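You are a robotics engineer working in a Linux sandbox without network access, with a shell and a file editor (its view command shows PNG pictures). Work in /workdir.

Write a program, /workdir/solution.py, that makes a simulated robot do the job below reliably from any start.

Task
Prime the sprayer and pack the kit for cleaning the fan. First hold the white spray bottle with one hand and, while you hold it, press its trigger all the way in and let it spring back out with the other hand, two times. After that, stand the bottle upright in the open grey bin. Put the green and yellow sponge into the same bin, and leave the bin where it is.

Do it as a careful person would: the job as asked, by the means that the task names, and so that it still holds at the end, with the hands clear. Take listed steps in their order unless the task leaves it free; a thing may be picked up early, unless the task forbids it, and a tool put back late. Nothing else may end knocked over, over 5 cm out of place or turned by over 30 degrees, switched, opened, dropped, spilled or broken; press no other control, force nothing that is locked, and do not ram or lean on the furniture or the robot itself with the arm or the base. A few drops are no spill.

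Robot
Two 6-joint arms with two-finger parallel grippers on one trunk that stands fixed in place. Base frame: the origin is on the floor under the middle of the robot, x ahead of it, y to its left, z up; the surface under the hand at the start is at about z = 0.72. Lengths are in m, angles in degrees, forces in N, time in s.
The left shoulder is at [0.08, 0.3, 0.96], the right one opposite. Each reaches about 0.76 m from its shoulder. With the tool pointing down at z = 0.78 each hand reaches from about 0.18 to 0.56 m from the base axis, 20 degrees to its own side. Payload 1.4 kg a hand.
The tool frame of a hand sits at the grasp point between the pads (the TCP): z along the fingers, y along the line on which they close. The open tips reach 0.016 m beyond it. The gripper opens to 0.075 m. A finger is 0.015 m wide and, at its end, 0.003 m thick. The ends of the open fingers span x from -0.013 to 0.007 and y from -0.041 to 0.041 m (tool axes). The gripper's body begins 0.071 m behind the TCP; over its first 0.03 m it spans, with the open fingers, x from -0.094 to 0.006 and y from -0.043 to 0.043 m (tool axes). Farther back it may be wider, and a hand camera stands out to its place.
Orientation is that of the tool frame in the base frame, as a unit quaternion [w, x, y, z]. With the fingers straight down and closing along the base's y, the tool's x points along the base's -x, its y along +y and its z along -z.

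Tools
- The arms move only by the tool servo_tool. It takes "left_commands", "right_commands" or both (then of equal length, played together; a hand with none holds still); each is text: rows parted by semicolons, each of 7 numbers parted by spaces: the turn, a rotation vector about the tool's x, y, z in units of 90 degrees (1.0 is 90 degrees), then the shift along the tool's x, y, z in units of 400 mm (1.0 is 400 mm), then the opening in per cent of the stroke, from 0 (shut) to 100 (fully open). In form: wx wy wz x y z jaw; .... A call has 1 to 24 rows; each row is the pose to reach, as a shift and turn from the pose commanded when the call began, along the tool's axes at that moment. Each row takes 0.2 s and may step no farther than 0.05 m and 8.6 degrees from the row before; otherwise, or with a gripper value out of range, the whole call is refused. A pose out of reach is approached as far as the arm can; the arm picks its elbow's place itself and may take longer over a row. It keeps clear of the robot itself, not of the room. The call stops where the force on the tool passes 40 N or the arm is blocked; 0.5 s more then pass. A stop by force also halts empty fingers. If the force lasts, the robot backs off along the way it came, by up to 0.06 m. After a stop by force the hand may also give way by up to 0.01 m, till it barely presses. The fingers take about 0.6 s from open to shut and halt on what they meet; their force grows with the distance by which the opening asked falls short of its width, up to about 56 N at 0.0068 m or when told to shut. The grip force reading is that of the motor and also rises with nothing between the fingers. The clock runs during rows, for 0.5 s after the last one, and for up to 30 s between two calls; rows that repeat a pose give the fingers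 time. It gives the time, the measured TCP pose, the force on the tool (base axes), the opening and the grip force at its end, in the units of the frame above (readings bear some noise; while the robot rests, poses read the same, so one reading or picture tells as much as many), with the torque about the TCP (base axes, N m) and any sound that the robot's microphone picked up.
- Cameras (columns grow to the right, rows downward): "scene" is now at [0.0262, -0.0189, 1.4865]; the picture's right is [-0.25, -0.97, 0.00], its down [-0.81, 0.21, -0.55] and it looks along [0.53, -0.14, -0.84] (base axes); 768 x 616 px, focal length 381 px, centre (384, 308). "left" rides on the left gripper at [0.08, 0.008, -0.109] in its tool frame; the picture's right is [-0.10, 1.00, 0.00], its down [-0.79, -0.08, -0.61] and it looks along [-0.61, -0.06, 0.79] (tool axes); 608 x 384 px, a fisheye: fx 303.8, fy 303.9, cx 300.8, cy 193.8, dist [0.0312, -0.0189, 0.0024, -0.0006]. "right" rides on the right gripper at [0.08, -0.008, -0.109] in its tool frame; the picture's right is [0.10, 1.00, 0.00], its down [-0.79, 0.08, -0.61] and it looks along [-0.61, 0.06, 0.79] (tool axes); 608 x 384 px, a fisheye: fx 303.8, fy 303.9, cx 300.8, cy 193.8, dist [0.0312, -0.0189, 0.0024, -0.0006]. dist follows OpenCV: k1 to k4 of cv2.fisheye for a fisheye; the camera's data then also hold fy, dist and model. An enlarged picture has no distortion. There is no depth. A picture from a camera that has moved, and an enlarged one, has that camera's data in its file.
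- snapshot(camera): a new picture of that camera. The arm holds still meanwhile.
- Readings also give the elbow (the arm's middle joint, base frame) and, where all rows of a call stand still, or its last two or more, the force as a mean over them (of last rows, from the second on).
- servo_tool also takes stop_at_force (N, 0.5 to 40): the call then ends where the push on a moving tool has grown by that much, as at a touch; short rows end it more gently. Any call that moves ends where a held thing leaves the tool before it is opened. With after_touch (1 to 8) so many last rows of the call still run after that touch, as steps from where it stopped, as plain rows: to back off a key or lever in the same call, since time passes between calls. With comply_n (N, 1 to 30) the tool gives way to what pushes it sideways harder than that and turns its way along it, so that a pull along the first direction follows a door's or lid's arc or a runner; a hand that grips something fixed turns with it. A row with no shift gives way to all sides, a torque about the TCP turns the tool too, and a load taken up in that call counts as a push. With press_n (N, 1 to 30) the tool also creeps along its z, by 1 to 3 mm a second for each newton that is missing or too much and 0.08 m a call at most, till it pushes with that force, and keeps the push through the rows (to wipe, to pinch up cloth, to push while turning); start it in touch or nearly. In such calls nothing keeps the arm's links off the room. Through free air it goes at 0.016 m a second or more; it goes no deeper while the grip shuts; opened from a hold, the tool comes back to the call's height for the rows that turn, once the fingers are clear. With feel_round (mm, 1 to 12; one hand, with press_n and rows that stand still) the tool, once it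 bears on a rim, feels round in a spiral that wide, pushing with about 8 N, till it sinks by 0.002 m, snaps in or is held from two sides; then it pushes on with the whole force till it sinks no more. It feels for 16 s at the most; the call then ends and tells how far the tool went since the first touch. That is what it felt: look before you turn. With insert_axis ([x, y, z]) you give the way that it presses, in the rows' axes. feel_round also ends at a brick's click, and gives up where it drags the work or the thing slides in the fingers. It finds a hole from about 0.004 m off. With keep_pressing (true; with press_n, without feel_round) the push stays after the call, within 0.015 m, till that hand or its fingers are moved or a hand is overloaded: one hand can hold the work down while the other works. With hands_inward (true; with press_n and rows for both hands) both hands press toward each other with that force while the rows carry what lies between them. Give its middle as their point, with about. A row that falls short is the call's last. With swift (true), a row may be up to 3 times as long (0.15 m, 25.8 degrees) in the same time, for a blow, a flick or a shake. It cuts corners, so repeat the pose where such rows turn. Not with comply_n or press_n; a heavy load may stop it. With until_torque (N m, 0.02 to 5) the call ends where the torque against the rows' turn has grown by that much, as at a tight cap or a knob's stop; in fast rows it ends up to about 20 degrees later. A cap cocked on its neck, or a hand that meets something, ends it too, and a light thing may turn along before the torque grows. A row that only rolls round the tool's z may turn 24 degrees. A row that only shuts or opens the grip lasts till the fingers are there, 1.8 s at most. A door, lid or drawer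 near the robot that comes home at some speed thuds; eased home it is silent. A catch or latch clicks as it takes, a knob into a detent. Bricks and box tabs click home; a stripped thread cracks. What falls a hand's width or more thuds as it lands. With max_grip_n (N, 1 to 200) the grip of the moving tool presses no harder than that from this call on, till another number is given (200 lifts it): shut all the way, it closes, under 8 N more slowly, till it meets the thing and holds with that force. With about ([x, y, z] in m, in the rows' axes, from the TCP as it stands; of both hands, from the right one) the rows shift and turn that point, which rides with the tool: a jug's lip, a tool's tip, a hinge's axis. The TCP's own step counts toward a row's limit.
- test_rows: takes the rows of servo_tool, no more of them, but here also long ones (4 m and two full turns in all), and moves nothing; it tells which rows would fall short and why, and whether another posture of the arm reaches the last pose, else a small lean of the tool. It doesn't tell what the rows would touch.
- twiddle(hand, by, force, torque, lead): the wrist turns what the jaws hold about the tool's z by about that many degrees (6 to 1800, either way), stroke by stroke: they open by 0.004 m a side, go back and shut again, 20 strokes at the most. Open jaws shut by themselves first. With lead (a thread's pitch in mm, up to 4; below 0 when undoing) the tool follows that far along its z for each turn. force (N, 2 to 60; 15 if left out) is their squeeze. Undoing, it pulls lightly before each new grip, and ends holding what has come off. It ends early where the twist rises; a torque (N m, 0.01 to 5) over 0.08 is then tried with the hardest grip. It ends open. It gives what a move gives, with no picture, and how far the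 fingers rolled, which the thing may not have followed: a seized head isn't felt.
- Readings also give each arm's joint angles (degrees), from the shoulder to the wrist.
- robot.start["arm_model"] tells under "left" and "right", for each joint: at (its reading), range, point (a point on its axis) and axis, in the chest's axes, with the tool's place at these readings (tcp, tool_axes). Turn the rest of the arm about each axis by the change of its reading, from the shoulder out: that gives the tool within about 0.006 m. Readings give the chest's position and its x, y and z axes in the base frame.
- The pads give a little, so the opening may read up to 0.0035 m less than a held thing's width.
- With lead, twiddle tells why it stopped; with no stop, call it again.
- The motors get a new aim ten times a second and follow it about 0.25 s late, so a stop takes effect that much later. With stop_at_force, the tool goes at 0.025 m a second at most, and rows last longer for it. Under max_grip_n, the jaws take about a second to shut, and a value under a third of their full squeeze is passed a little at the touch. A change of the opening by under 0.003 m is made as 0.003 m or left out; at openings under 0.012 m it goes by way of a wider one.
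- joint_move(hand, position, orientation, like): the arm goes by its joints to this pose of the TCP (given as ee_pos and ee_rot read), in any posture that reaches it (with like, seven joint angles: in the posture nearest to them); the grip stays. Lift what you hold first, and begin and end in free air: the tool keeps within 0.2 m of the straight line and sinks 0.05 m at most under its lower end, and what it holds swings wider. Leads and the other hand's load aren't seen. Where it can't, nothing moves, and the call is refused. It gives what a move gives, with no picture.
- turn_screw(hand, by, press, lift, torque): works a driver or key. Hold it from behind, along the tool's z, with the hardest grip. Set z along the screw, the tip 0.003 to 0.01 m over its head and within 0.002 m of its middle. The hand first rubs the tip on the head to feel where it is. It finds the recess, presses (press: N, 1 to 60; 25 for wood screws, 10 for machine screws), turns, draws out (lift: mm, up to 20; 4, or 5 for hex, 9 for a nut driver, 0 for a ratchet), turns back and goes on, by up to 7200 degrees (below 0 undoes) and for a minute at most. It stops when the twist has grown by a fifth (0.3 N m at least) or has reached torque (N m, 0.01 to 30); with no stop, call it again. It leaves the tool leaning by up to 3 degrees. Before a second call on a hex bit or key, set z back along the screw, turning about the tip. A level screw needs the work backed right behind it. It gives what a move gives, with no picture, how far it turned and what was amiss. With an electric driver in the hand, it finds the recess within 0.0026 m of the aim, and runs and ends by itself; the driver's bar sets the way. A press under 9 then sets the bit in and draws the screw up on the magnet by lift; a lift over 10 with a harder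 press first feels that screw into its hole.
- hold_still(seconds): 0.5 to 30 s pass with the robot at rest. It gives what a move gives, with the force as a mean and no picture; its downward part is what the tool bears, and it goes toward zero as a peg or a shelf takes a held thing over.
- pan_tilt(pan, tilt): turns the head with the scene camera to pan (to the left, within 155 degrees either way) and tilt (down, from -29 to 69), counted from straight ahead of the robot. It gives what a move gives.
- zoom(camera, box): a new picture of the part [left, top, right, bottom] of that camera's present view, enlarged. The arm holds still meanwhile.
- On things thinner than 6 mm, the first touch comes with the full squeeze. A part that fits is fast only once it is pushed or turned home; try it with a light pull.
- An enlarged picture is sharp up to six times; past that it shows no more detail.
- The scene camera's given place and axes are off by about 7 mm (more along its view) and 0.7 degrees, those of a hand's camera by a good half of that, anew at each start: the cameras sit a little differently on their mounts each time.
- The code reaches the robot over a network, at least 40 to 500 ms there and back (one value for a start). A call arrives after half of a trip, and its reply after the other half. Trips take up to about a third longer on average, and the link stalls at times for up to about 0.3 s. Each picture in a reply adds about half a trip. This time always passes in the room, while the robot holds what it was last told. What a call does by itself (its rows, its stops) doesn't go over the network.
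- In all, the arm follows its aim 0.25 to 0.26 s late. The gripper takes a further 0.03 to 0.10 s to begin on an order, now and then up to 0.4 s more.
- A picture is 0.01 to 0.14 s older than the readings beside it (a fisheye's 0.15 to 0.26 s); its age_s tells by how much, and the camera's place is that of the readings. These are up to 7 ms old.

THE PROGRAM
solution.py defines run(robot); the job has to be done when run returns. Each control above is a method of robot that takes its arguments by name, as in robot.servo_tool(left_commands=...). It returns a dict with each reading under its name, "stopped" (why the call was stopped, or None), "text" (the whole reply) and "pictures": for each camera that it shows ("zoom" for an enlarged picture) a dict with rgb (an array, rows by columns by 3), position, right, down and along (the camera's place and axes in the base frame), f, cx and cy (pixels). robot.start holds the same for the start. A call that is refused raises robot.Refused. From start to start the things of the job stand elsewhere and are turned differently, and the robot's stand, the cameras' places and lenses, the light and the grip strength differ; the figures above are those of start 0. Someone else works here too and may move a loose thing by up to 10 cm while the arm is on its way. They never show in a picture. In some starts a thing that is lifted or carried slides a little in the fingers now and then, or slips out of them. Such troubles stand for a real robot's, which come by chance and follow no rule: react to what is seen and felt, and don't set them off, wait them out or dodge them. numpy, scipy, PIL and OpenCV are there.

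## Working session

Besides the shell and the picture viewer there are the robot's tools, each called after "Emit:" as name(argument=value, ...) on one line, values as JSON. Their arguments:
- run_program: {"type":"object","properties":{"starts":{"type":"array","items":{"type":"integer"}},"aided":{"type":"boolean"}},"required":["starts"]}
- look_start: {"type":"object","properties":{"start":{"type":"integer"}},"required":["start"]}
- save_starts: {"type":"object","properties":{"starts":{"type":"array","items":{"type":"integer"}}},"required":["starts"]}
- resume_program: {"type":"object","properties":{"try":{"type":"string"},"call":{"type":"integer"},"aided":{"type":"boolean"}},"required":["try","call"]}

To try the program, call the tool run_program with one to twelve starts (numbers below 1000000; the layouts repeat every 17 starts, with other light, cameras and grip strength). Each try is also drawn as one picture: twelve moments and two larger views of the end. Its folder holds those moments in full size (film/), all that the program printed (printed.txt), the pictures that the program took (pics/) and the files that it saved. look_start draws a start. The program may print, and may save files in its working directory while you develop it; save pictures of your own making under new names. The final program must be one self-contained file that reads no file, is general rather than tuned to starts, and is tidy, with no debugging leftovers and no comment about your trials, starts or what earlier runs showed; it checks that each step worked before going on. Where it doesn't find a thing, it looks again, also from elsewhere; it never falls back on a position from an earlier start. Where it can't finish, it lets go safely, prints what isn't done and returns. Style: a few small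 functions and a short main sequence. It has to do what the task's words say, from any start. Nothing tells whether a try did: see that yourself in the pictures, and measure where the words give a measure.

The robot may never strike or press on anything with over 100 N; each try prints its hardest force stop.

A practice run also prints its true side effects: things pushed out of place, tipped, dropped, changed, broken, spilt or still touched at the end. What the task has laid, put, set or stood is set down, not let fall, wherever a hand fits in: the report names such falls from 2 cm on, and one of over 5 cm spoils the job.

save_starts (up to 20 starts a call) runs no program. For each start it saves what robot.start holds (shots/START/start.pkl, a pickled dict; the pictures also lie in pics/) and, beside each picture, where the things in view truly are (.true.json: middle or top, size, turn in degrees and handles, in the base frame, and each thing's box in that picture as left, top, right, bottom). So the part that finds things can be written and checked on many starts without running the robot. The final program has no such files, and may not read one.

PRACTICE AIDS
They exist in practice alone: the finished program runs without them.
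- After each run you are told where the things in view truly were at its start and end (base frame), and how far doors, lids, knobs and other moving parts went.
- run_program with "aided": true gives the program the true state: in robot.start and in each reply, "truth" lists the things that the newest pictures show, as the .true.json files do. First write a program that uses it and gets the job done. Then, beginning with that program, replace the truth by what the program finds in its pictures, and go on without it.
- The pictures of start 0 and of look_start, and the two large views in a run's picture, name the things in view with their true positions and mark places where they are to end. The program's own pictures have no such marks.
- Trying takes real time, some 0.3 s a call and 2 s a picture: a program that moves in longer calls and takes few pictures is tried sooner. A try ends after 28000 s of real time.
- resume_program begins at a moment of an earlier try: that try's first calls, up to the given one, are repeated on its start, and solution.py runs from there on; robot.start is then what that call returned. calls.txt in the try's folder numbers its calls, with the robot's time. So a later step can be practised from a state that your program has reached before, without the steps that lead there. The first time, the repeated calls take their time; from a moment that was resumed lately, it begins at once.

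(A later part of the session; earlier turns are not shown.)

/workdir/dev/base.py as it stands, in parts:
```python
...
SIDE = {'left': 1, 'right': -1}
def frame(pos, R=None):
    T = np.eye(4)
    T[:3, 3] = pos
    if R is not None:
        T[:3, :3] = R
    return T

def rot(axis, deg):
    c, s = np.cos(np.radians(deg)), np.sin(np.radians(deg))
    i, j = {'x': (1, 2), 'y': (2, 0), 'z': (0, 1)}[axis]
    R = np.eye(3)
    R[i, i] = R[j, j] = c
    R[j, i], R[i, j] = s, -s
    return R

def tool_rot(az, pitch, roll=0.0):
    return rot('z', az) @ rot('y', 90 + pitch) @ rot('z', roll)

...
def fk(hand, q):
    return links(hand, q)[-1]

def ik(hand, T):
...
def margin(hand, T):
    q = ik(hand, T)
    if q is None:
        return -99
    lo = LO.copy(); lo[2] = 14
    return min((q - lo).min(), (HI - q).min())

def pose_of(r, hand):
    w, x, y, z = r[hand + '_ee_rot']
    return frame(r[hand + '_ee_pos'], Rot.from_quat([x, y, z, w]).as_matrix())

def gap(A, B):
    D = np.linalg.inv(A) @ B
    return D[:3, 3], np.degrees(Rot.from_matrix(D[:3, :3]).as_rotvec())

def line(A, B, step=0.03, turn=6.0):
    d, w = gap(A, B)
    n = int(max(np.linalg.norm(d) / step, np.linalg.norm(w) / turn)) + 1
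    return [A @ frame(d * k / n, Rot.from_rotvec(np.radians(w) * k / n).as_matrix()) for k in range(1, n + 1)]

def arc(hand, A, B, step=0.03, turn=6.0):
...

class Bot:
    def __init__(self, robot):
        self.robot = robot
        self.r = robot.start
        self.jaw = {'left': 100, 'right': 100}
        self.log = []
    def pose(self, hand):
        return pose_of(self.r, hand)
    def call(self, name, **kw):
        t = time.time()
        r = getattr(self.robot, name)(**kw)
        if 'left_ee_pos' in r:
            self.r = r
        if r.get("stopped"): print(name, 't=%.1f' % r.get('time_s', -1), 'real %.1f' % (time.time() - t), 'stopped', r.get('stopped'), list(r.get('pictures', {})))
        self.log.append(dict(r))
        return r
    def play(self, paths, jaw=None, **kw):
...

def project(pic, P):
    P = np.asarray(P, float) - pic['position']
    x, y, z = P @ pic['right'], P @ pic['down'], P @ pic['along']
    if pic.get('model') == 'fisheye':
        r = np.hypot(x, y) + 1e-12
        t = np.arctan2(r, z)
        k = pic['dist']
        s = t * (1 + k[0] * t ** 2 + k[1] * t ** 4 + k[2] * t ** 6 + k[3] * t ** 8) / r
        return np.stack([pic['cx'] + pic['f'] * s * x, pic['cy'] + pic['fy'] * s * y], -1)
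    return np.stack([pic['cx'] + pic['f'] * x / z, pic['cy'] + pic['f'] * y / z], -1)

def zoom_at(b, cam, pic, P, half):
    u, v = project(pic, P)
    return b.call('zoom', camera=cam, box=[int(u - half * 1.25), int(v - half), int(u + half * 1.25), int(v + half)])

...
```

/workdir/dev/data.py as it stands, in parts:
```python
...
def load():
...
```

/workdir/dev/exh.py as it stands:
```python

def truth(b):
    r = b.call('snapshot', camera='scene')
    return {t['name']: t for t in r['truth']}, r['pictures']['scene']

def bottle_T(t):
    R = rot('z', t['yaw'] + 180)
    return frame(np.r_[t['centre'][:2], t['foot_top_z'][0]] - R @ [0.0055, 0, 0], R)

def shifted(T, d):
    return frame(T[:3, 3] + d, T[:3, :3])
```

Emit:
resume_program(try="007_start16", call=13, aided=true)

```text
start 16: the program ran to its end; ended at 42 s after 21 calls; force stops 0; side effects: spray is still touched; picture: runs/008_start16/film.png
truly, at the start (base frame, m): spray bottle middle [0.534, 0.121, 0.855], turned -134.0 degrees; spray bottle trigger middle [0.559, 0.147, 0.945], turned to -0.0 degrees (shut 0.0, open 20.0); parts bin middle [0.449, -0.29, 0.784], turned -90.0 degrees; sponge middle [0.375, 0.022, 0.736]; cross-head screwdriver middle [0.775, -0.194, 0.733], turned 93.0 degrees; pivot nut middle [0.65, 0.071, 0.723], turned -70.0 degrees; pivot bolt middle [0.633, 0.039, 0.725], turned -93.0 degrees; mains cord middle [0.75, -0.229, 0.732]; speed knob middle [0.626, 0.0, 0.737], turned -50.0 degrees
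truly, at the end (base frame, m): spray bottle middle [0.516, 0.108, 0.855], turned -140.0 degrees; spray bottle trigger middle [0.545, 0.13, 0.945], turned to -0.0 degrees (shut 0.0, open 20.0); parts bin middle [0.449, -0.29, 0.784], turned -90.0 degrees; sponge middle [0.375, 0.022, 0.736]; plate screw middle [0.624, 0.09, 0.722], turned 133.0 degrees; plate screw middle [0.635, 0.109, 0.722], turned -32.0 degrees; plate screw middle [0.64, 0.097, 0.722], turned 88.0 degrees; plate screw middle [0.645, 0.105, 0.722], turned 75.0 degrees; pivot bolt middle [0.633, 0.039, 0.725], turned -93.0 degrees; plate screw middle [0.645, 0.114, 0.722], turned 67.0 degrees; plate screw middle [0.649, 0.126, 0.722], turned 18.0 degrees; pivot nut middle [0.65, 0.071, 0.723], turned -70.0 degrees; speed knob middle [0.626, 0.0, 0.737], turned -50.0 degrees; front guard middle [0.843, 0.079, 0.93], turned 18.0 degrees; fan rotor middle [0.865, 0.078, 0.899], turned to 0.0 degrees (shut 0.0, open 360.0); cross-head screwdriver middle [0.775, -0.194, 0.733], turned 93.0 degrees
truly, parts that move: spray bottle trigger turns from 0 (shut) to 20 (open) degrees: -0 at the start, -0 to -0 on the way, -0 at the end; fan rotor turns from 0 (shut) to 360 (open) degrees: 0 at the start, 0 to 0 on the way, 0 at the end
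    right at [0.5314 0.1164 0.9347] err [ 0.0071 -0.0007  0.0021] [0.2 0.6 0. ] F [-2.2, -2.1, -1.4] w 0.033 52.1
([0.532, 0.122, 0.855], [0.72, 0.99], 1)
    right at [0.5316 0.1157 0.9349] err [ 0.0074 -0.0006  0.0024] [0.2 0.7 0.1] F [-1.1, -2.5, -2.1] w 0.0329 51.7
([0.532, 0.121, 0.855], [0.72, 0.99], 1)
    right at [0.5319 0.1146 0.9358] err [ 0.0068 -0.001   0.002 ] [0.  0.8 0.1] F [3.3, 2.0, -4.6] w 0.0329 51.4
([0.533, 0.121, 0.855], [0.72, 0.99], 0)
    right at [0.5308 0.1134 0.9358] err [ 0.008  -0.0001  0.0015] [ 0.2  1.  -0.2] F [-3.3, -4.2, -5.2] w 0.0328 52.3
([0.532, 0.12, 0.855], [0.72, 0.991], 1)
    right at [0.5296 0.1116 0.9373] err [ 0.0068 -0.0004  0.0006] [-0.   1.1 -0.1] F [1.6, 1.1, -6.5] w 0.0328 52.3
([0.531, 0.119, 0.856], [0.72, 0.991], 1)
    right at [0.5282 0.1098 0.9377] err [ 0.0079 -0.0002  0.001 ] [0.1 1.2 0.1] F [0.9, 0.6, -6.4] w 0.0328 52.7
([0.53, 0.117, 0.856], [0.72, 0.992], 1)
    right at [0.5254 0.1072 0.9383] err [ 0.0083  0.0002 -0.0003] [-0.   1.3  0.1] F [-0.2, -0.9, -6.4] w 0.0327 52.1
([0.527, 0.115, 0.856], [0.72, 0.992], 2)
    right at [0.5228 0.1052 0.9394] err [0.0076 0.0005 0.0002] [-0.   1.2  0.1] F [2.9, 1.7, -7.9] w 0.0327 52.2
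([0.525, 0.114, 0.856], [0.719, 0.993], 2)
    right at [0.5201 0.1027 0.9392] err [0.009  0.0002 0.0006] [-0.   1.3  0.1] F [1.4, 0.1, -7.7] w 0.0327 51.5
([0.521, 0.111, 0.856], [0.719, 0.992], 1)
    right at [0.5168 0.1003 0.9395] err [0.0087 0.0006 0.0002] [-0.2  1.5 -0. ] F [0.6, 1.2, -8.8] w 0.0327 52.4
([0.516, 0.108, 0.855], [0.72, 0.99], 1)
```

```bash
cd /workdir; cat > dev/ex5.py <<'E'
def qof(b, h): return np.array(b.r[h + '_joint angles'])
def run(robot):
    b = Bot(robot)
    b.call('hold_still', seconds=0.5)
    h = 'right'
    G = b.pose(h)
    C = G.copy()
    print(qof(b, h), ik(h, G))
    for k in range(14):
        goal = shifted(G, [0, 0, min(0.03, 0.01 * (k + 1))])
        qc = ik(h, C) + ik(h, goal) - ik(h, b.pose(h))
        C2 = fk(h, qc)
        rows = [gap(C, T) for T in line(C, C2, 0.01, 3)]
        r = b.call('servo_tool', right_commands='; '.join(' '.join('%.5f' % v for v in (*(w / 90), *(d / 0.4), 0)) for d, w in rows))
        C = C2
        r2 = b.call('snapshot', camera='right')
        t = {t['name']: t for t in r2['truth']}.get('spray bottle')
        print(k, (qc - ik(h, b.pose(h))).round(1), b.pose(h)[:3, 3], r['right_wrist_force'], r['right_wrist_torque'], t and (t['foot_top_z'], t['tilt']))
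        if r['stopped']: print(r['text']); break
    print(r['text'])
E
cat dev/base.py dev/exh.py dev/ex5.py > solution.py
```

```text
(no output)
```

Emit:
resume_program(try="007_start16", call=13, aided=true)

```text
start 16: the program ran to its end; ended at 36 s after 13 calls; force stops 0; side effects: spray is still touched; picture: runs/009_start16/film.png
truly, at the start (base frame, m): spray bottle middle [0.534, 0.121, 0.855], turned -134.0 degrees; spray bottle trigger middle [0.559, 0.147, 0.945], turned to -0.0 degrees (shut 0.0, open 20.0); parts bin middle [0.449, -0.29, 0.784], turned -90.0 degrees; sponge middle [0.375, 0.022, 0.736]; cross-head screwdriver middle [0.775, -0.194, 0.733], turned 93.0 degrees; pivot nut middle [0.65, 0.071, 0.723], turned -70.0 degrees; pivot bolt middle [0.633, 0.039, 0.725], turned -93.0 degrees; mains cord middle [0.75, -0.229, 0.732]; speed knob middle [0.626, 0.0, 0.737], turned -50.0 degrees
truly, at the end (base frame, m): spray bottle middle [0.519, 0.121, 0.856], turned -138.0 degrees; spray bottle trigger middle [0.545, 0.141, 0.948], turned to -0.0 degrees (shut 0.0, open 20.0); parts bin middle [0.449, -0.29, 0.784], turned -90.0 degrees; sponge middle [0.375, 0.022, 0.736]; plate screw middle [0.624, 0.09, 0.722], turned 133.0 degrees; plate screw middle [0.635, 0.109, 0.722], turned -32.0 degrees; plate screw middle [0.64, 0.097, 0.722], turned 88.0 degrees; plate screw middle [0.645, 0.105, 0.722], turned 75.0 degrees; plate screw middle [0.645, 0.114, 0.722], turned 67.0 degrees; plate screw middle [0.649, 0.126, 0.722], turned 18.0 degrees; pivot bolt middle [0.633, 0.039, 0.725], turned -93.0 degrees; pivot nut middle [0.65, 0.071, 0.723], turned -70.0 degrees; speed knob middle [0.626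, 0.0, 0.737], turned -50.0 degrees; front guard middle [0.843, 0.079, 0.93], turned 18.0 degrees; fan rotor middle [0.865, 0.078, 0.899], turned to 0.0 degrees (shut 0.0, open 360.0); cross-head screwdriver middle [0.775, -0.194, 0.733], turned 93.0 degrees
truly, parts that move: spray bottle trigger turns from 0 (shut) to 20 (open) degrees: -0 at the start, -0 to -0 on the way, -0 at the end; fan rotor turns from 0 (shut) to 360 (open) degrees: 0 at the start, 0 to 0 on the way, 0 at the end
  0.2] [0.5313 0.1154 0.9359] [4.7, 2.5, -3.7] [0.07, -0.17, 0.08] ([0.72, 0.99], 1)
2 [ 0.2 -3.6 -0.4 -3.2  1.   0.6] [0.5266 0.1099 0.9381] [0.9, 0.1, -8.7] [-0.02, -0.26, -0.05] ([0.72, 0.991], 1)
3 [ 0.2 -4.7 -0.9 -6.   1.2  0.8] [0.5262 0.1104 0.9387] [5.0, 3.5, -7.9] [-0.01, -0.18, -0.01] ([0.72, 0.991], 1)
4 [ 0.1 -5.6 -1.6 -8.9  0.4  0.2] [0.5212 0.1141 0.9396] [6.8, 4.8, -8.4] [-0.09, -0.02, 0.0] ([0.719, 0.992], 1)
servo_tool t=35.5 real 1.4 stopped stopped in row 3 (right hand): the arm was blocked; the commanded pose is now the measured one []
5 [  0.   -5.9  -2.5 -13.6   0.2   0.1] [0.5191 0.1092 0.9369] [0.9, 0.1, 0.7] [-0.17, 0.11, 0.0] ([0.719, 0.994], 3)
time_s: 35.5
left_ee_pos: [0.2392, 0.48, 1.0993]
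left_ee_rot: [0.459, -0.332, 0.802, 0.19]
left_wrist_force: [0.8, 0.0, 0.4]
left_wrist_torque: [-0.01, 0.01, 0.01]
left_width: 0.075
left_grasp_force: 0.0
left_joint angles: [-45.1, -43.0, 0.0, 121.9, 41.5, 89.9, -0.1]
left_elbow: [-0.0531, 0.1871, 1.1529]
right_ee_pos: [0.5191, 0.1092, 0.9369]
right_ee_rot: [0.488, -0.326, 0.782, 0.211]
right_wrist_force: [0.9, 0.1, 0.7]
right_wrist_torque: [-0.17, 0.11, 0.0]
right_width: 0.0327
right_grasp_force: 51.8
right_joint angles: [40.5, 37.8, 0.0, 86.2, -8.1, 85.0, -1.6]
right_elbow: [0.198, -0.182, 1.169]
right joints allow a turn about the tool's z of: [120.0, -110.0]
chest position: [-0.0001, 0.0, 0.96]
chest axes: [[1.0, 0.0, 0.0], [0.0, 1.0, 0.0], [0.0, 0.0, 1.0]]
head pan, tilt: [5.1, 56.0]
stops so far: 1
stopped in row 3 (right hand): the arm was blocked; the commanded pose is now the measured one
time_s: 35.5
left_ee_pos: [0.2392, 0.48, 1.0993]
left_ee_rot: [0.459, -0.332, 0.802, 0.19]
left_wrist_force: [0.8, 0.0, 0.4]
left_wrist_torque: [-0.01, 0.01, 0.01]
left_width: 0.075
left_grasp_force: 0.0
left_joint angles: [-45.1, -43.0, 0.0, 121.9, 41.5, 89.9, -0.1]
left_elbow: [-0.0531, 0.1871, 1.1529]
right_ee_pos: [0.5191, 0.1092, 0.9369]
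right_ee_rot: [0.488, -0.326, 0.782, 0.211]
right_wrist_force: [0.9, 0.1, 0.7]
right_wrist_torque: [-0.17, 0.11, 0.0]
right_width: 0.0327
right_grasp_force: 51.8
right_joint angles: [40.5, 37.8, 0.0, 86.2, -8.1, 85.0, -1.6]
right_elbow: [0.198, -0.182, 1.169]
right joints allow a turn about the tool's z of: [120.0, -110.0]
chest position: [-0.0001, 0.0, 0.96]
chest axes: [[1.0, 0.0, 0.0], [0.0, 1.0, 0.0], [0.0, 0.0, 1.0]]
head pan, tilt: [5.1, 56.0]
stops so far: 1
stopped in row 3 (right hand): the arm was blocked; the commanded pose is now the measured one
```

```bash
cd /workdir; cat > dev/ex5.py <<'E'
def qof(b, h): return np.array(b.r[h + '_joint angles'])
def run(robot):
    b = Bot(robot)
    b.call('hold_still', seconds=0.5)
    h = 'right'
    G = b.pose(h)
    C = G.copy()
    for k, z in enumerate([0.10, 0.12, 0.14, 0.16, 0.16, 0.14, 0.12, 0.10]):
        C2 = shifted(G, [0, 0, z])
        rows = [gap(C, T) for T in line(C, C2, 0.015, 3)]
        r = b.call('servo_tool', right_commands='; '.join(' '.join('%.5f' % v for v in (*(w / 90), *(d / 0.4), 0)) for d, w in rows))
        C = C2
        r = b.call('hold_still', seconds=0.5)
        r2 = b.call('snapshot', camera='right')
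        t = {t['name']: t for t in r2['truth']}.get('spray bottle')
        print(k, (ik(h, C) - ik(h, b.pose(h))).round(1), b.pose(h)[:3, 3], r['right_wrist_force'], r['right_wrist_torque'], t and (t['foot_top_z'], t['tilt']))
E
cat dev/base.py dev/exh.py dev/ex5.py > solution.py
```

```text
(no output)
```

Emit:
resume_program(try="007_start16", call=13, aided=true)

```text
start 16: the program ran to its end; ended at 48 s after 25 calls; force stops 0; side effects: spray is still touched; picture: runs/010_start16/film.png
truly, at the start (base frame, m): spray bottle middle [0.534, 0.121, 0.855], turned -134.0 degrees; spray bottle trigger middle [0.559, 0.147, 0.945], turned to -0.0 degrees (shut 0.0, open 20.0); parts bin middle [0.449, -0.29, 0.784], turned -90.0 degrees; sponge middle [0.375, 0.022, 0.736]; cross-head screwdriver middle [0.775, -0.194, 0.733], turned 93.0 degrees; pivot nut middle [0.65, 0.071, 0.723], turned -70.0 degrees; pivot bolt middle [0.633, 0.039, 0.725], turned -93.0 degrees; mains cord middle [0.75, -0.229, 0.732]; speed knob middle [0.626, 0.0, 0.737], turned -50.0 degrees
truly, at the end (base frame, m): spray bottle middle [0.508, 0.105, 0.858], turned -140.0 degrees; parts bin middle [0.449, -0.29, 0.784], turned -90.0 degrees; sponge middle [0.375, 0.022, 0.736]; plate screw middle [0.624, 0.09, 0.722], turned 133.0 degrees; plate screw middle [0.635, 0.109, 0.722], turned -32.0 degrees; plate screw middle [0.64, 0.097, 0.722], turned 88.0 degrees; pivot bolt middle [0.633, 0.039, 0.725], turned -93.0 degrees; plate screw middle [0.645, 0.105, 0.722], turned 75.0 degrees; plate screw middle [0.645, 0.114, 0.722], turned 67.0 degrees; plate screw middle [0.649, 0.126, 0.722], turned 18.0 degrees; pivot nut middle [0.65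, 0.071, 0.723], turned -70.0 degrees; speed knob middle [0.626, 0.0, 0.737], turned -50.0 degrees; front guard middle [0.843, 0.079, 0.93], turned 18.0 degrees; fan rotor middle [0.865, 0.078, 0.899], turned to 0.0 degrees (shut 0.0, open 360.0); clamp screw middle [0.859, -0.142, 0.949], turned to 720.0 degrees (shut 0.0, open 1440.0)
truly, parts that move: spray bottle trigger turns from 0 (shut) to 20 (open) degrees: -0 at the start, -0 to -0 on the way, -0 at the end; fan rotor turns from 0 (shut) to 360 (open) degrees: 0 at the start, 0 to 0 on the way, 0 at the end; clamp screw turns from 0 (shut) to 1440 (open) degrees: 720 at the start, 720 to 720 on the way, 720 at the end
0 [ 0.1 -5.  -2.1 -7.1  0.3  0.5] [0.5154 0.1005 0.9417] [-1.4, -0.6, -10.7] [0.04, -0.18, 0.03] ([0.719, 0.993], 2)
1 [ 0.1 -5.2 -2.5 -7.7  0.2  0.5] [0.5149 0.1001 0.9546] [-0.1, -0.5, -10.2] [-0.02, -0.1, 0.01] ([0.73, 1.007], 3)
2 [ 0.1 -5.  -2.5 -7.6  0.3  0.3] [0.5168 0.1025 0.9768] [0.1, -0.9, -9.9] [0.01, -0.1, 0.02] ([0.753, 1.029], 3)
3 [ 0.  -4.6 -2.1 -8.1  0.3  0.4] [0.5184 0.1039 1.0028] [-2.5, -3.1, -9.6] [0.0, -0.12, 0.05] ([0.779, 1.054], 3)
4 [ 0.1 -4.5 -2.3 -7.8  0.3  0.3] [0.5184 0.104  1.003 ] [-1.7, -2.8, -10.2] [-0.04, -0.07, 0.01] ([0.779, 1.055], 3)
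5 [ 0.1 -5.  -1.  -9.5  0.2  0.4] [0.5161 0.102  0.9821] [4.6, 3.7, -5.4] [-0.11, 0.04, 0.01] ([0.758, 1.034], 3)
6 [ 0.  -5.1 -1.2 -9.2  0.3  0.4] [0.5142 0.101  0.9607] [5.3, 4.3, -6.5] [-0.12, 0.02, 0.01] ([0.736, 1.013], 4)
7 [ 0.1 -4.8 -1.1 -9.5  0.2  0.3] [0.5126 0.0991 0.944 ] [3.8, 3.1, -7.1] [-0.18, 0.04, 0.02] ([0.72, 0.996], 3)
```

```bash
cd /workdir; cat > dev/ex5.py <<'E'
def run(robot):
    b = Bot(robot)
    b.call('hold_still', seconds=0.5)
    tr, pic = truth(b)
    B = bottle_T(tr['spray bottle'])
    G = B @ frame([0.015, 0.004, 0.21], tool_rot(-90, 5))
    pre = G @ frame([0, 0, -0.07])
    b.play({'left': arc('left', b.pose('left'), pre)})
    b.play({'left': line(b.pose('left'), pre)})
    b.call('snapshot', camera='left')
    b.play({'left': line(b.pose('left'), G, 0.015)})
    b.play({'left': line(b.pose('left'), G, 0.015)})
    b.call('snapshot', camera='left')
    for j in list(range(88, 45, -5)) + [70, 80, 100]:
        r = b.call('servo_tool', left_commands='; '.join(['0 0 0 0 0 0 %d' % j] * 2))
        r2 = b.call('snapshot', camera='left')
        t = {t['name']: t for t in r2['truth']}
        print(j * 0.75, r['left_width'], r['left_grasp_force'], t.get('spray bottle trigger', {}).get('now'), t['spray bottle']['tilt'], t['spray bottle']['yaw'])
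E
cat dev/base.py dev/exh.py dev/ex5.py > solution.py
```

```text
(no output)
```

Emit:
resume_program(try="007_start16", call=3, aided=true)

```text
start 16: the program ran to its end; ended at 40 s after 32 calls; force stops 0; side effects: spray is still touched; picture: runs/011_start16/film.png
truly, at the start (base frame, m): spray bottle middle [0.534, 0.121, 0.855], turned -134.0 degrees; spray bottle trigger middle [0.559, 0.147, 0.945], turned to -0.0 degrees (shut 0.0, open 20.0); parts bin middle [0.449, -0.29, 0.784], turned -90.0 degrees; sponge middle [0.375, 0.022, 0.736]; cross-head screwdriver middle [0.775, -0.194, 0.733], turned 93.0 degrees; pivot nut middle [0.65, 0.071, 0.723], turned -70.0 degrees; pivot bolt middle [0.633, 0.039, 0.725], turned -93.0 degrees; mains cord middle [0.75, -0.229, 0.732]; speed knob middle [0.626, 0.0, 0.737], turned -50.0 degrees
truly, at the end (base frame, m): spray bottle middle [0.534, 0.119, 0.855], turned -129.0 degrees; spray bottle trigger middle [0.559, 0.145, 0.946], turned to -0.0 degrees (shut 0.0, open 20.0); parts bin middle [0.449, -0.29, 0.784], turned -90.0 degrees; sponge middle [0.375, 0.022, 0.736]; plate screw middle [0.649, 0.126, 0.722], turned 18.0 degrees; pivot bolt middle [0.633, 0.039, 0.725], turned -93.0 degrees; speed knob middle [0.626, 0.0, 0.737], turned -50.0 degrees; front guard middle [0.843, 0.079, 0.93], turned 18.0 degrees; fan rotor middle [0.865, 0.078, 0.899], turned to 0.0 degrees (shut 0.0, open 360.0); cross-head screwdriver middle [0.775, -0.194, 0.733], turned 93.0 degrees; clamp screw middle [0.859, -0.142, 0.949], turned to 720.0 degrees (shut 0.0, open 1440.0); wall fan middle [0.959, 0.051, 0.778], turned -162.0 degrees
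truly, parts that move: spray bottle trigger turns from 0 (shut) to 20 (open) degrees: -0 at the start, -0 to 20 on the way, -0 at the end; fan rotor turns from 0 (shut) to 360 (open) degrees: 0 at the start, 0 to 0 on the way, 0 at the end; clamp screw turns from 0 (shut) to 1440 (open) degrees: 720 at the start, 720 to 720 on the way, 720 at the end
    left at [0.4919 0.1828 0.9396] err [-0.0035  0.0057  0.0002] [-0.7 -0.1  0.2] F [-0.2, 0.4, 3.7] w 0.075 0.0
    left at [0.4871 0.1792 0.9358] err [ 0.0003 -0.0002 -0.0004] [-0.  -0.2  0.2] F [-1.4, -0.9, 0.5] w 0.075 0.1
    left at [0.5329 0.1304 0.9286] err [ 0.0017 -0.0035 -0.0032] [ 0.7 -0.2  0.4] F [-5.3, 1.5, 1.5] w 0.075 0.0
    left at [0.5367 0.1291 0.9276] err [ 0.0024 -0.0018  0.0005] [ 0.5  0.4 -0.3] F [-2.5, 0.9, -1.0] w 0.075 0.0
66.0 0.066 0.0 -0.0 2 -133.0
62.25 0.0629 5.3 -0.0 2 -133.0
servo_tool t=23.4 real 1.0 stopped stopped in row 2 (left hand): the held thing left the tool; the commanded pose is now the measured one []
58.5 0.0568 9.4 11.8 2 -133.0
servo_tool t=25.5 real 0.9 stopped stopped in row 2 (left hand): the held thing left the tool; the commanded pose is now the measured one []
54.75 0.0516 35.5 11.4 2 -133.0
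51.0 0.0513 51.6 20.0 2 -133.0
47.25 0.0513 51.7 20.0 2 -133.0
43.5 0.0513 51.4 20.0 2 -133.0
39.75 0.0513 51.6 20.0 2 -133.0
36.0 0.0513 52.0 20.0 2 -133.0
52.5 0.0532 11.8 16.1 2 -133.0
60.0 0.0584 8.2 6.1 2 -132.0
75.0 0.075 0.1 -0.0 1 -129.0
```

```bash
cd /workdir; python3 - <<'E'
s=open('dev/base.py').read()
open('dev/geo.py','w').write(s[:s.index('class Bot')]+s[s.index('def project'):s.index('def zoom_at')])
E
cat > dev/rig.py <<'E'

STIFFNESS = np.array([80, 60, 80, 11, 11, 11.])

def shifted(T, d):
    return frame(T[:3, 3] + d, T[:3, :3])

def lead(hand, q, load):
    slope = np.array([fk(hand, q + d)[2, 3] - fk(hand, q - d)[2, 3] for d in np.eye(6) * 0.5]) / np.radians(1)
    return np.degrees(slope * load / STIFFNESS)

class Rig:
    def __init__(self, robot):
        self.robot, self.state = robot, robot.start
        self.aim = {h: self.pose(h) for h in SIDE}
        self.goal = dict(self.aim)
        self.trim = {h: np.zeros(6) for h in SIDE}
        self.load = {h: 0.0 for h in SIDE}
        self.jaw = {h: 100 for h in SIDE}
        self.log = []
    def pose(self, hand):
        return pose_of(self.state, hand)
    def call(self, name, **kw):
        r = getattr(self.robot, name)(**kw)
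        if 'left_ee_pos' in r:
            self.state = r
        self.log.append(dict(r, aim=dict(self.aim), name=name))
        return r
    def command(self, hand, T, load):
        q = ik(hand, T)
        return fk(hand, q + lead(hand, q, load) + self.trim[hand])
    def move(self, hand, path, load=None, jaw=None, **kw):
        loads = np.linspace(self.load[hand], self.load[hand] if load is None else load, len(path) + 1)[1:]
        self.jaw[hand] = self.jaw[hand] if jaw is None else jaw
        rows = [self.aim[hand]]
        for T, w in zip(path, loads):
            rows += line(rows[-1], self.command(hand, T, w), 0.045, 8)
        self.goal[hand], self.load[hand] = path[-1], loads[-1]
        for k in range(1, len(rows), 24):
            steps = [gap(self.aim[hand], T) for T in rows[k:k + 24]]
            text = '; '.join(' '.join('%.5f' % v for v in (*(w / 90), *(d / 0.4), self.jaw[hand])) for d, w in steps)
            self.aim[hand] = rows[k:k + 24][-1]
            r = self.call('servo_tool', **{hand + '_commands': text}, **kw)
            if r['stopped'] or any('out of reach' in key for key in r):
                print('STOP', r['stopped'], [key for key in r if 'reach' in key])
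                self.aim[hand] = self.goal[hand] = self.pose(hand)
                self.trim[hand], self.load[hand] = np.zeros(6), 0.0
                return False
        return True
    def glide(self, hand, T, pace=0.015, **kw):
        A = self.goal[hand]
        d, w = gap(A, T)
        n = int(max(np.linalg.norm(d) / pace, np.linalg.norm(w) / (250 * pace))) + 3
        s = (1 - np.cos(np.linspace(0, np.pi, n + 1)[1:])) / 2
        return self.move(hand, [A @ frame(d * k, Rot.from_rotvec(np.radians(w) * k).as_matrix()) for k in s], **kw)
    def settle(self, hand, tol=0.002, tries=3):
        for _ in range(tries):
            d, w = gap(self.goal[hand], self.pose(hand))
            if np.linalg.norm(d) < tol and np.linalg.norm(w) < 1.5:
                break
            self.trim[hand] = self.trim[hand] + 0.9 * (ik(hand, self.goal[hand]) - ik(hand, self.pose(hand)))
            if not self.move(hand, [self.goal[hand]] * 2):
                return False
        return True
    def show(self, hand, tag=''):
        g, p = self.goal[hand], self.pose(hand)
        print(tag, hand, 't%.0f' % self.state['time_s'], 'err', ((p - g)[:3, 3] * 1000).round(0), 'dq', (ik(hand, p) - ik(hand, g)).round(1), 'F', self.state[hand + '_wrist_force'], 'w', self.state[hand + '_width'], self.state[hand + '_grasp_force'])

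def go_home(b):
    for h in SIDE:
        A = b.pose(h)
        x, y, z0 = A[:3, 3]
        path, pitch = [A], 90
        for z in np.arange(z0 + 0.015, 1.12, 0.015):
            while margin(h, frame([x, y, z], tool_rot(0, pitch))) < 8:
                pitch -= 1
            path += line(path[-1], frame([x, y, z], tool_rot(0, pitch)))
        H = frame([0.24, 0.48 * SIDE[h], 1.10], tool_rot(45 * SIDE[h], 30))
        b.move(h, path[1:] + arc(h, path[-1], H))

def truth(b, cam='scene'):
    r = b.call('snapshot', camera=cam)
    return {t['name']: t for t in r['truth']}, r['pictures'][cam]

def bottle_T(t):
    R = rot('z', t['yaw'] + 180)
    return frame(np.r_[t['centre'][:2], t['foot_top_z'][0]] - R @ [0.0055, 0, 0], R)

def tell(b, cam):
    tr, pic = truth(b, cam)
    t = tr.get('spray bottle')
    print('      bottle', t and (t['centre'], t['foot_top_z'], 'tilt', t['tilt'], 'yaw', t['yaw']), 'trig', tr.get('spray bottle trigger', {}).get('now'))
    return t
E
cat > dev/ex6.py <<'E'
def run(robot):
    b = Rig(robot)
    go_home(b)
    b.call('pan_tilt', pan=5, tilt=56)
    tr, pic = truth(b)
    B = bottle_T(tr['spray bottle'])
    h = 'right'
    grasp = frame([0.0, 0, 0.256], tool_rot(0, 30))
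    G = B @ grasp
    pre = G @ frame([0, 0, -0.09])
    b.move(h, arc(h, b.goal[h], shifted(pre, [0, 0, 0.04]))); b.show(h)
    b.glide(h, pre); b.settle(h); b.show(h)
    b.call('snapshot', camera=h)
    b.glide(h, G); b.show(h); b.settle(h); b.show(h)
    b.call('snapshot', camera=h)
    b.move(h, [G] * 5, jaw=0); b.show(h, 'shut'); tell(b, h)
    b.move(h, [G] * 10, load=7); b.show(h, 'load'); tell(b, h)
    b.glide(h, shifted(G, [0, 0, 0.03]), load=8); b.show(h, 'lift'); tell(b, h)
    b.settle(h); b.show(h, 'settled'); tell(b, h)
    for x, y, z, az in [(0.45, 0.05, 0.76, 45), (0.45, 0.0, 0.87, 90), (0.4, -0.1, 0.88, 0), (0.40, 0.1, 0.80, 30), (0.45, 0.12, 0.75, 45)]:
        ok = b.glide(h, frame([x, y, z], rot('z', az)) @ grasp); b.show(h, 'go'); tell(b, h)
        if not ok: break
        b.settle(h); b.show(h, 'settled'); tell(b, 'scene')
    pickle.dump(b.log, open('log.pkl', 'wb'))
E
cat dev/geo.py dev/rig.py dev/ex6.py > solution.py
```

```text
(no output)
```

Emit:
run_program(starts=[16], aided=true)

```text
start 16: the program ran to its end; ended at 81 s after 53 calls; force stops 0; side effects: spray is still touched; picture: runs/012_start16/film.png
truly, at the start (base frame, m): spray bottle middle [0.534, 0.121, 0.855], turned -134.0 degrees; spray bottle trigger middle [0.559, 0.147, 0.945], turned to -0.0 degrees (shut 0.0, open 20.0); parts bin middle [0.449, -0.29, 0.784], turned -90.0 degrees; sponge middle [0.375, 0.022, 0.736]; cross-head screwdriver middle [0.775, -0.194, 0.733], turned 93.0 degrees; pivot nut middle [0.65, 0.071, 0.723], turned -70.0 degrees; pivot bolt middle [0.633, 0.039, 0.725], turned -93.0 degrees; mains cord middle [0.75, -0.229, 0.732]; speed knob middle [0.626, 0.0, 0.737], turned -50.0 degrees
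truly, at the end (base frame, m): spray bottle middle [0.446, 0.135, 0.883], turned -136.0 degrees; spray bottle trigger middle [0.473, 0.157, 0.974], turned to -0.0 degrees (shut 0.0, open 20.0); parts bin middle [0.449, -0.29, 0.784], turned -90.0 degrees; sponge middle [0.333, 0.001, 0.736]; plate screw middle [0.624, 0.09, 0.722], turned 133.0 degrees; plate screw middle [0.635, 0.109, 0.722], turned -32.0 degrees; plate screw middle [0.64, 0.097, 0.722], turned 88.0 degrees; plate screw middle [0.645, 0.114, 0.722], turned 67.0 degrees; plate screw middle [0.645, 0.105, 0.722], turned 75.0 degrees; plate screw middle [0.649, 0.126, 0.722], turned 18.0 degrees; pivot bolt middle [0.633, 0.039, 0.725], turned -93.0 degrees; pivot nut middle [0.65, 0.071, 0.723], turned -70.0 degrees; speed knob middle [0.626, 0.0, 0.737], turned -50.0 degrees; front guard middle [0.843, 0.079, 0.93], turned 18.0 degrees; fan rotor middle [0.865, 0.078, 0.899], turned to 0.0 degrees (shut 0.0, open 360.0)
truly, parts that move: spray bottle trigger turns from 0 (shut) to 20 (open) degrees: -0 at the start, -0 to -0 on the way, -0 at the end; fan rotor turns from 0 (shut) to 360 (open) degrees: 0 at the start, 0 to 0 on the way, 0 at the end; clamp screw turns from 0 (shut) to 1440 (open) degrees: 720 at the start, 720 to 720 on the way, 720 at the end
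 -6.1] w 0.0239 51.7
      bottle ([0.532, 0.123, 0.855], [0.72, 0.99], 'tilt', 0, 'yaw', -136.0) trig -0.0
lift right t40 err [ 0. -1. -4.] dq [ 0.2  0.5 -0.6  1.  -0.8 -0.1] F [8.1, 6.2, -6.9] w 0.0239 52.3
      bottle ([0.526, 0.122, 0.876], [0.739, 1.012], 'tilt', 2, 'yaw', -136.0) trig -0.0
STOP stopped in row 2 (right hand): the arm was blocked; the commanded pose is now the measured one []
settled right t42 err [0. 0. 0.] dq [0. 0. 0. 0. 0. 0.] F [-0.2, 0.1, -0.4] w 0.0236 51.9
      bottle ([0.509, 0.111, 0.858], [0.718, 0.998], 'tilt', 5, 'yaw', -135.0) trig -0.0
go right t45 err [ -3.  -5. -37.] dq [-0.1  2.3  2.8 -1.2 -0.  -0.4] F [4.7, 3.0, -6.6] w 0.0239 51.9
      bottle ([0.439, 0.049, 0.857], [0.718, 0.995], 'tilt', 3, 'yaw', -136.0) trig -0.0
settled right t49 err [-3. -3. -1.] dq [ 0.  -0.4  0.1  1.2  0.1  0. ] F [-1.7, -1.6, -10.6] w 0.0239 52.0
      bottle ([0.442, 0.056, 0.892], [0.756, 1.027], 'tilt', 2, 'yaw', -136.0) trig -0.0
go right t53 err [ -5. -10.  16.] dq [-0.2 -8.7 11.5 -8.6 -2.7  2.3] F [-7.5, -1.4, -13.8] w 0.0239 51.6
      bottle ([0.448, 0.0, 1.019], [0.882, 1.156], 'tilt', 4, 'yaw', -94.0) trig -0.0
settled right t55 err [-1. -0. -1.] dq [-0.1 -1.6  3.1 -2.1  0.1 -0.3] F [-13.4, -4.5, -17.6] w 0.0239 52.3
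      bottle ([0.447, 0.007, 1.002], [0.867, 1.138], 'tilt', 1, 'yaw', -92.0) trig -0.0
go right t63 err [-2. 17. 13.] dq [ 0.1  4.3 -9.7  7.4  5.6 -2.5] F [-2.5, -4.4, -13.5] w 0.0239 51.6
      bottle ([0.392, -0.072, 1.027], [0.889, 1.166], 'tilt', 4, 'yaw', -175.0) trig -0.0
settled right t65 err [-1.  1.  1.] dq [ 0.1  0.1 -0.4  0.5  0.1  0.2] F [4.1, 3.5, -3.8] w 0.0239 52.2
      bottle ([0.401, -0.085, 1.016], [0.879, 1.153], 'tilt', 3, 'yaw', 179.0) trig -0.0
go right t70 err [ 3. -1. -1.] dq [ 0.3  1.4 -2.2  2.  -2.1 -0.2] F [-0.1, -1.8, -8.6] w 0.0239 52.3
      bottle ([0.401, 0.108, 0.931], [0.795, 1.066], 'tilt', 1, 'yaw', -152.0) trig -0.0
settled right t74 err [-1.  1. -2.] dq [ 0.1 -0.   0.5 -0.6 -0.  -0.3] F [3.3, 5.3, -6.1] w 0.0239 52.2
      bottle ([0.396, 0.114, 0.93], [0.794, 1.067], 'tilt', 2, 'yaw', -151.0) trig -0.0
go right t76 err [-1. -5.  5.] dq [ 0.1 -0.9 -0.1  1.4 -1.3  0.9] F [-5.4, -4.1, -8.8] w 0.0239 52.0
      bottle ([0.442, 0.127, 0.888], [0.751, 1.024], 'tilt', 2, 'yaw', -138.0) trig -0.0
settled right t80 err [1. 2. 1.] dq [-0.   0.2 -0.2 -0.5  0.3  0. ] F [1.8, 2.4, -4.2] w 0.0239 52.0
      bottle ([0.446, 0.135, 0.883], [0.747, 1.02], 'tilt', 2, 'yaw', -136.0) trig -0.0
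```

```bash
cd /workdir; head -9 runs/012_start16/printed.txt; cat > dev/t7.py <<'E'
exec(open('dev/geo.py').read())
import sys
def jac(h,q):
    T=fk(h,q); J=np.zeros((6,6))
    for j in range(6):
        d=np.zeros(6); d[j]=0.01
        T2=fk(h,q+d); J[:3,j]=(T2[:3,3]-T[:3,3])/np.radians(0.01); J[3:,j]=Rot.from_matrix(T2[:3,:3]@T[:3,:3].T).as_rotvec()/np.radians(0.01)
    return J
if __name__=='__main__':
  L=pickle.load(open(sys.argv[1]+'/log.pkl','rb')); h=sys.argv[2]
  X=[];Y=[]
  for r in L:
    if 'left_ee_pos' not in r: continue
    T=pose_of(r,h); q=ik(h,T); qc=ik(h,r['aim'][h])
    tau=-jac(h,q).T@np.r_[r[h+'_wrist_force'],r[h+'_wrist_torque']]
    d,w=gap(T,r['aim'][h])
    print('%5.1f'%r['time_s'],'lead',(qc-q).round(1),'tau',tau.round(2),'%.0f mm %.1f deg'%(1000*np.linalg.norm(d),np.linalg.norm(w)),r['stopped'] or '')
    if not r['stopped']: X.append(np.radians(qc-q)); Y.append(tau)
  X=np.array(X);Y=np.array(Y)
  for j in range(6):
    p=np.polyfit(X[:,j],Y[:,j],1); print(j,p,np.std(np.polyval(p,X[:,j])-Y[:,j]))
E
python3 dev/t7.py runs/012_start16 right
```

```text
 right t23 err [-3. -3. -1.] dq [ 0.1 -0.7  0.9  0.4 -0.4  0. ] F [-7.9, -6.5, -4.5] w 0.075 0.0
 right t28 err [ 0.  0. -1.] dq [-0.  -0.   0.3 -0.4  0.   0. ] F [-0.4, -1.0, -0.3] w 0.075 0.0
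 right t31 err [ 0. -3. -0.] dq [-0.3 -0.5  0.9 -0.4  0.4 -0.3] F [-4.7, -4.6, -1.3] w 0.075 0.1
 right t32 err [1. 1. 1.] dq [ 0.1  0.2 -0.5  0.2 -0.2 -0.3] F [-4.3, -4.0, -2.1] w 0.075 0.0
shut right t34 err [ 3. -2.  1.] dq [ 0.   0.4 -0.9  0.7 -1.1 -0.5] F [-5.0, -5.1, 0.0] w 0.0239 52.5
      bottle ([0.533, 0.121, 0.855], [0.72, 0.99], 'tilt', 0, 'yaw', -136.0) trig -0.0
load right t38 err [ 3. -0.  4.] dq [ 0.1  0.  -0.7  0.2 -1.  -0.4] F [1.2, 1.4, -6.1] w 0.0239 51.7
      bottle ([0.532, 0.123, 0.855], [0.72, 0.99], 'tilt', 0, 'yaw', -136.0) trig -0.0
lift right t40 err [ 0. -1. -4.] dq [ 0.2  0.5 -0.6  1.  -0.8 -0.1] F [8.1, 6.2, -6.9] w 0.0239 52.3
  5.5 lead [ 0.  0. -0.  0.  0.  0.] tau [ 0.01 -0.19 -0.2  -0.06 -0.01 -0.01] 0 mm 0.0 deg 
  6.5 lead [ 0.   0.  -0.   0.  -0.  -0.1] tau [ 0.17  0.2   0.12 -0.05  0.1  -0.02] 0 mm 0.1 deg 
 12.2 lead [-0.2 -0.1  0.5 -0.7  0.6 -0.3] tau [-0.36  0.48  1.21  0.65 -0.19 -0.11] 2 mm 0.5 deg 
 13.3 lead [-0.7 -0.2  0.5 -0.6  0.9 -0.2] tau [-0.75  0.69  1.88  1.03 -0.47 -0.14] 1 mm 0.4 deg 
 14.9 lead [-0.6 -0.   0.3 -0.5  0.9 -0.3] tau [-0.17  0.47  1.04  0.53 -0.1  -0.06] 1 mm 0.4 deg 
 20.9 lead [ 0.1  0.5 -0.5 -0.8  0.3 -0.3] tau [ 0.48 -0.99 -2.66 -1.9   0.14  0.03] 5 mm 1.0 deg 
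 22.8 lead [-0.1  0.7 -0.9 -0.4  0.4 -0. ] tau [-0.15 -1.37 -3.51 -2.49 -0.09 -0.03] 5 mm 0.6 deg 
 24.6 lead [-0.   0.5  0.6 -0.6  0.2  0. ] tau [ 0.25  1.18  1.1   0.45  0.09 -0.01] 7 mm 0.5 deg 
 25.7 lead [-0.1  0.6 -0.  -0.1  0.  -0.1] tau [0.16 1.26 0.77 0.2  0.02 0.  ] 5 mm 0.5 deg 
 26.9 lead [ 0.   0.5 -0.1 -0.1 -0.2 -0. ] tau [-0.06 -0.38 -1.53 -1.03 -0.05 -0.03] 3 mm 0.3 deg 
 28.1 lead [ 0.   0.5 -0.4  0.2 -0.2 -0.1] tau [ 0.3  -0.13 -0.33 -0.23  0.09 -0.02] 3 mm 0.4 deg 
 30.8 lead [ 0.3  1.  -1.   0.3 -0.6  0.3] tau [ 0.15 -0.69 -1.79 -1.28 -0.05  0.03] 5 mm 0.4 deg 
 32.0 lead [ 0.2  0.7 -0.5  0.1 -0.3  0.5] tau [ 0.04 -1.12 -1.93 -1.25 -0.05  0.02] 5 mm 0.6 deg 
 34.5 lead [ 0.2  0.5  0.  -0.4  0.6  0.8] tau [ 0.34  0.19 -1.22 -1.06  0.13  0.13] 7 mm 1.0 deg 
 37.7 lead [ 0.2 -3.2 -2.4 -6.7  0.7  0.6] tau [-0.18 -3.62 -2.2  -0.71  0.01  0.08] 80 mm 12.3 deg 
 40.1 lead [ 0.1 -4.2 -2.8 -8.4  0.5  0.3] tau [ 0.5  -4.72 -1.49  0.28  0.29  0.11] 100 mm 15.5 deg 
 42.1 lead [  0.   -5.3  -3.  -12.5   0.7   0.6] tau [-0.11 -0.65 -0.6  -0.5   0.08  0.08] 127 mm 20.8 deg stopped in row 2 (right hand): the arm was blocked; the commanded pose is now the measured one
 45.0 lead [ 0.1 -2.3 -2.8  1.2  0.   0.4] tau [ 0.39 -3.17 -1.26  0.01  0.19  0.17] 37 mm 3.8 deg 
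 46.5 lead [ 0.1 -2.8 -4.8 -1.8  0.3  0.2] tau [ 0.28 -5.63 -5.5  -2.38  0.17  0.11] 69 mm 9.4 deg 
 47.6 lead [ 0.2 -2.3 -5.3 -2.7  0.2  0. ] tau [ 0.44 -5.02 -4.18 -1.74  0.22  0.11] 73 mm 10.2 deg 
 48.8 lead [ 0.2 -2.  -5.3 -3.8  0.1  0. ] tau [ 0.03 -5.26 -5.14 -2.41  0.06  0.02] 75 mm 11.0 deg 
 52.8 lead [  0.4   6.3 -16.6   6.    2.9  -2.2] tau [-1.56 -4.93 -5.11 -2.92  0.41 -0.44] 39 mm 7.0 deg 
 54.3 lead [  0.5   8.  -20.4   8.2   2.9  -1.7] tau [-1.51 -4.33 -4.43 -2.7   0.4  -0.44] 38 mm 6.5 deg 
 55.4 lead [  0.6   9.4 -23.1  10.    2.7  -1.4] tau [-2.25 -5.7  -6.31 -4.17  0.45 -0.58] 35 mm 5.8 deg 
 61.5 lead [  0.4   3.3 -10.3   0.9  -2.5   0.5] tau [ 0.03 -2.93 -2.71 -0.96 -0.32  0.07] 49 mm 6.7 deg 
 62.6 lead [  0.4   3.4 -10.3   0.5  -2.7   0.8] tau [ 0.86 -4.16 -5.45 -2.83 -0.12  0.27] 49 mm 7.2 deg 
 64.2 lead [ 0.2  1.5 -8.5 -0.6 -2.9  0.7] tau [-0.71 -2.14 -0.97  0.15 -0.6  -0.01] 54 mm 8.6 deg 
 65.3 lead [ 0.1  1.6 -8.4 -0.9 -2.9  0.5] tau [-0.41 -2.48 -1.14  0.2  -0.55 -0.05] 53 mm 8.4 deg 
 69.9 lead [-0.   0.3 -6.6 -2.5 -0.8  0.9] tau [ 0.69 -4.38 -4.05 -1.89  0.05  0.1 ] 59 mm 9.2 deg 
 71.5 lead [-0.1 -0.9 -5.3 -2.7 -0.9  1. ] tau [-0.03 -3.55 -1.87 -0.38 -0.29 -0.01] 59 mm 9.3 deg 
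 72.7 lead [-0.1 -1.7 -5.  -3.1 -1.   1. ] tau [-0.74 -4.03 -1.84 -0.16 -0.61 -0.07] 66 mm 10.3 deg 
 73.8 lead [-0.3 -1.6 -5.6 -2.4 -1.   1.4] tau [-0.55 -3.78 -1.73 -0.17 -0.55 -0.05] 67 mm 10.3 deg 
 76.4 lead [-0.2 -0.7 -5.  -4.4  0.3  0.1] tau [-0.61 -4.69 -5.29 -2.9  -0.15 -0.02] 66 mm 10.1 deg 
 77.9 lead [-0.2 -1.1 -4.2 -4.8  0.5  0.5] tau [-0.59 -4.78 -4.9  -2.55 -0.12 -0.05] 64 mm 10.1 deg 
 79.1 lead [-0.2 -1.3 -3.6 -5.   0.8  0.4] tau [ 0.35 -4.08 -3.72 -1.83  0.17  0.08] 62 mm 10.0 deg 
 80.2 lead [-0.2 -1.5 -3.5 -4.4  0.5  0.4] tau [-0.15 -2.63 -1.43 -0.48 -0.01  0.04] 60 mm 9.4 deg 
0 [-20.8187  -0.1378] 0.6381335424545133
1 [-2.0339 -2.4545] 2.190624517559362
2 [14.3156 -1.0712] 1.6573306321353334
3 [-6.8883 -1.1638] 1.2105172415893959
4 [ 8.4303 -0.0386] 0.19161261596802803
5 [10.1718 -0.0475] 0.10483618202150324
```

```bash
cd /workdir; cat > dev/ex7.py <<'E'
def run(robot):
    b = Rig(robot)
    h = 'right'
    for x, y, pitch in [(0.50, -0.09, 88), (0.50, -0.09, 62), (0.33, -0.12, 80)]:
        G = frame([x, y, 0.74], tool_rot(30, pitch))
        b.move(h, arc(h, b.goal[h], shifted(G, [0, 0, 0.18])), jaw=0)
        b.glide(h, G); b.settle(h)
        last = None
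        for k in range(1, 40):
            last = b.pose(h)
            ok = b.move(h, [shifted(G, [0, 0, -0.03 - 0.005 * k])] * 3)
            aim = b.log[-1]['aim'][h]
            d, w = gap(last, aim)
            msg = (k, '%.0f mm %.1f deg' % (1000 * np.linalg.norm(d), np.linalg.norm(w)), (ik(h, aim) - ik(h, last)).round(1), b.state[h + '_wrist_force'])
            if k % 4 == 0 or not ok: print(*msg)
            if not ok: break
        b.glide(h, shifted(G, [0, 0, 0.18]))
    pickle.dump(b.log, open('log.pkl', 'wb'))
E
cat dev/geo.py dev/rig.py dev/ex7.py > solution.py; head -8 runs/012_start16/calls.txt
```

```text
1 5.5 s servo_tool
2 6.5 s servo_tool
3 12.2 s servo_tool
4 13.3 s servo_tool
5 14.9 s pan_tilt
6 15.1 s snapshot
7 20.9 s servo_tool
8 22.8 s servo_tool
```

Emit:
resume_program(try="012_start16", call=5, aided=true)

```text
start 16: the program crashed; ended at 15 s after 0 calls; force stops 0; side effects: none; picture: runs/013_start16/film.png
truly, at the start (base frame, m): spray bottle middle [0.534, 0.121, 0.855], turned -134.0 degrees; spray bottle trigger middle [0.559, 0.147, 0.945], turned to -0.0 degrees (shut 0.0, open 20.0); parts bin middle [0.449, -0.29, 0.784], turned -90.0 degrees; sponge middle [0.375, 0.022, 0.736]; cross-head screwdriver middle [0.775, -0.194, 0.733], turned 93.0 degrees; pivot nut middle [0.65, 0.071, 0.723], turned -70.0 degrees; pivot bolt middle [0.633, 0.039, 0.725], turned -93.0 degrees; mains cord middle [0.75, -0.229, 0.732]; speed knob middle [0.626, 0.0, 0.737], turned -50.0 degrees
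truly, at the end (base frame, m): spray bottle middle [0.534, 0.121, 0.855], turned -134.0 degrees; spray bottle trigger middle [0.559, 0.147, 0.945], turned to -0.0 degrees (shut 0.0, open 20.0); parts bin middle [0.449, -0.29, 0.784], turned -90.0 degrees; sponge middle [0.375, 0.022, 0.736]
truly, parts that move: spray bottle trigger turns from 0 (shut) to 20 (open) degrees: -0 at the start, -0 to -0 on the way, -0 at the end
Traceback (most recent call last):
  File "solution.py", line 204, in run
    b.move(h, arc(h, b.goal[h], shifted(G, [0, 0, 0.18])), jaw=0)
              ~~~^^^^^^^^^^^^^^^^^^^^^^^^^^^^^^^^^^^^^^^^
  File "solution.py", line 91, in arc
    P = [fk(hand, qa + (qb - qa) * k / n) for k in range(n + 1)]
                        ~~~^~~~
TypeError: unsupported operand type(s) for -: 'NoneType' and 'float'
```

```bash
cd /workdir; sed -i 's/(0.50, -0.09, 88), (0.50, -0.09, 62)/(0.48, -0.10, 80), (0.50, -0.09, 62)/; s/0, 0, 0.18/0, 0, 0.13/g' dev/ex7.py; cat dev/geo.py dev/rig.py dev/ex7.py > solution.py; python3 - <<'E'
exec(open('/workdir/dev/geo.py').read())
for x, y, pitch in [(0.48, -0.10, 80), (0.50, -0.09, 62), (0.33, -0.12, 80)]:
    for z in (0.87,0.74,0.6): print(ik('right',frame([x,y,z],tool_rot(30,pitch))))
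E
```

```text
[25.5999 47.8078 61.1872 61.0339  0.7633 -4.3335]
[25.5999 57.7118 73.6143 38.7027  0.7633 -4.3335]
[25.5999 78.5473 67.0126 24.469   0.7633 -4.3335]
[25.1219 35.2304 85.2969 31.5588  2.288  -4.3094]
[25.1219 48.9707 94.2829  8.8324  2.288  -4.3094]
[25.1219 72.1355 87.2168 -7.2661  2.288  -4.3094]
[ 33.5328  16.3086 110.5819  43.1281  -0.6131   3.4793]
[ 33.5328  33.7053 120.8038  15.5095  -0.6131   3.4793]
[ 33.5328  61.6191 115.1223  -6.7228  -0.6131   3.4793]
```

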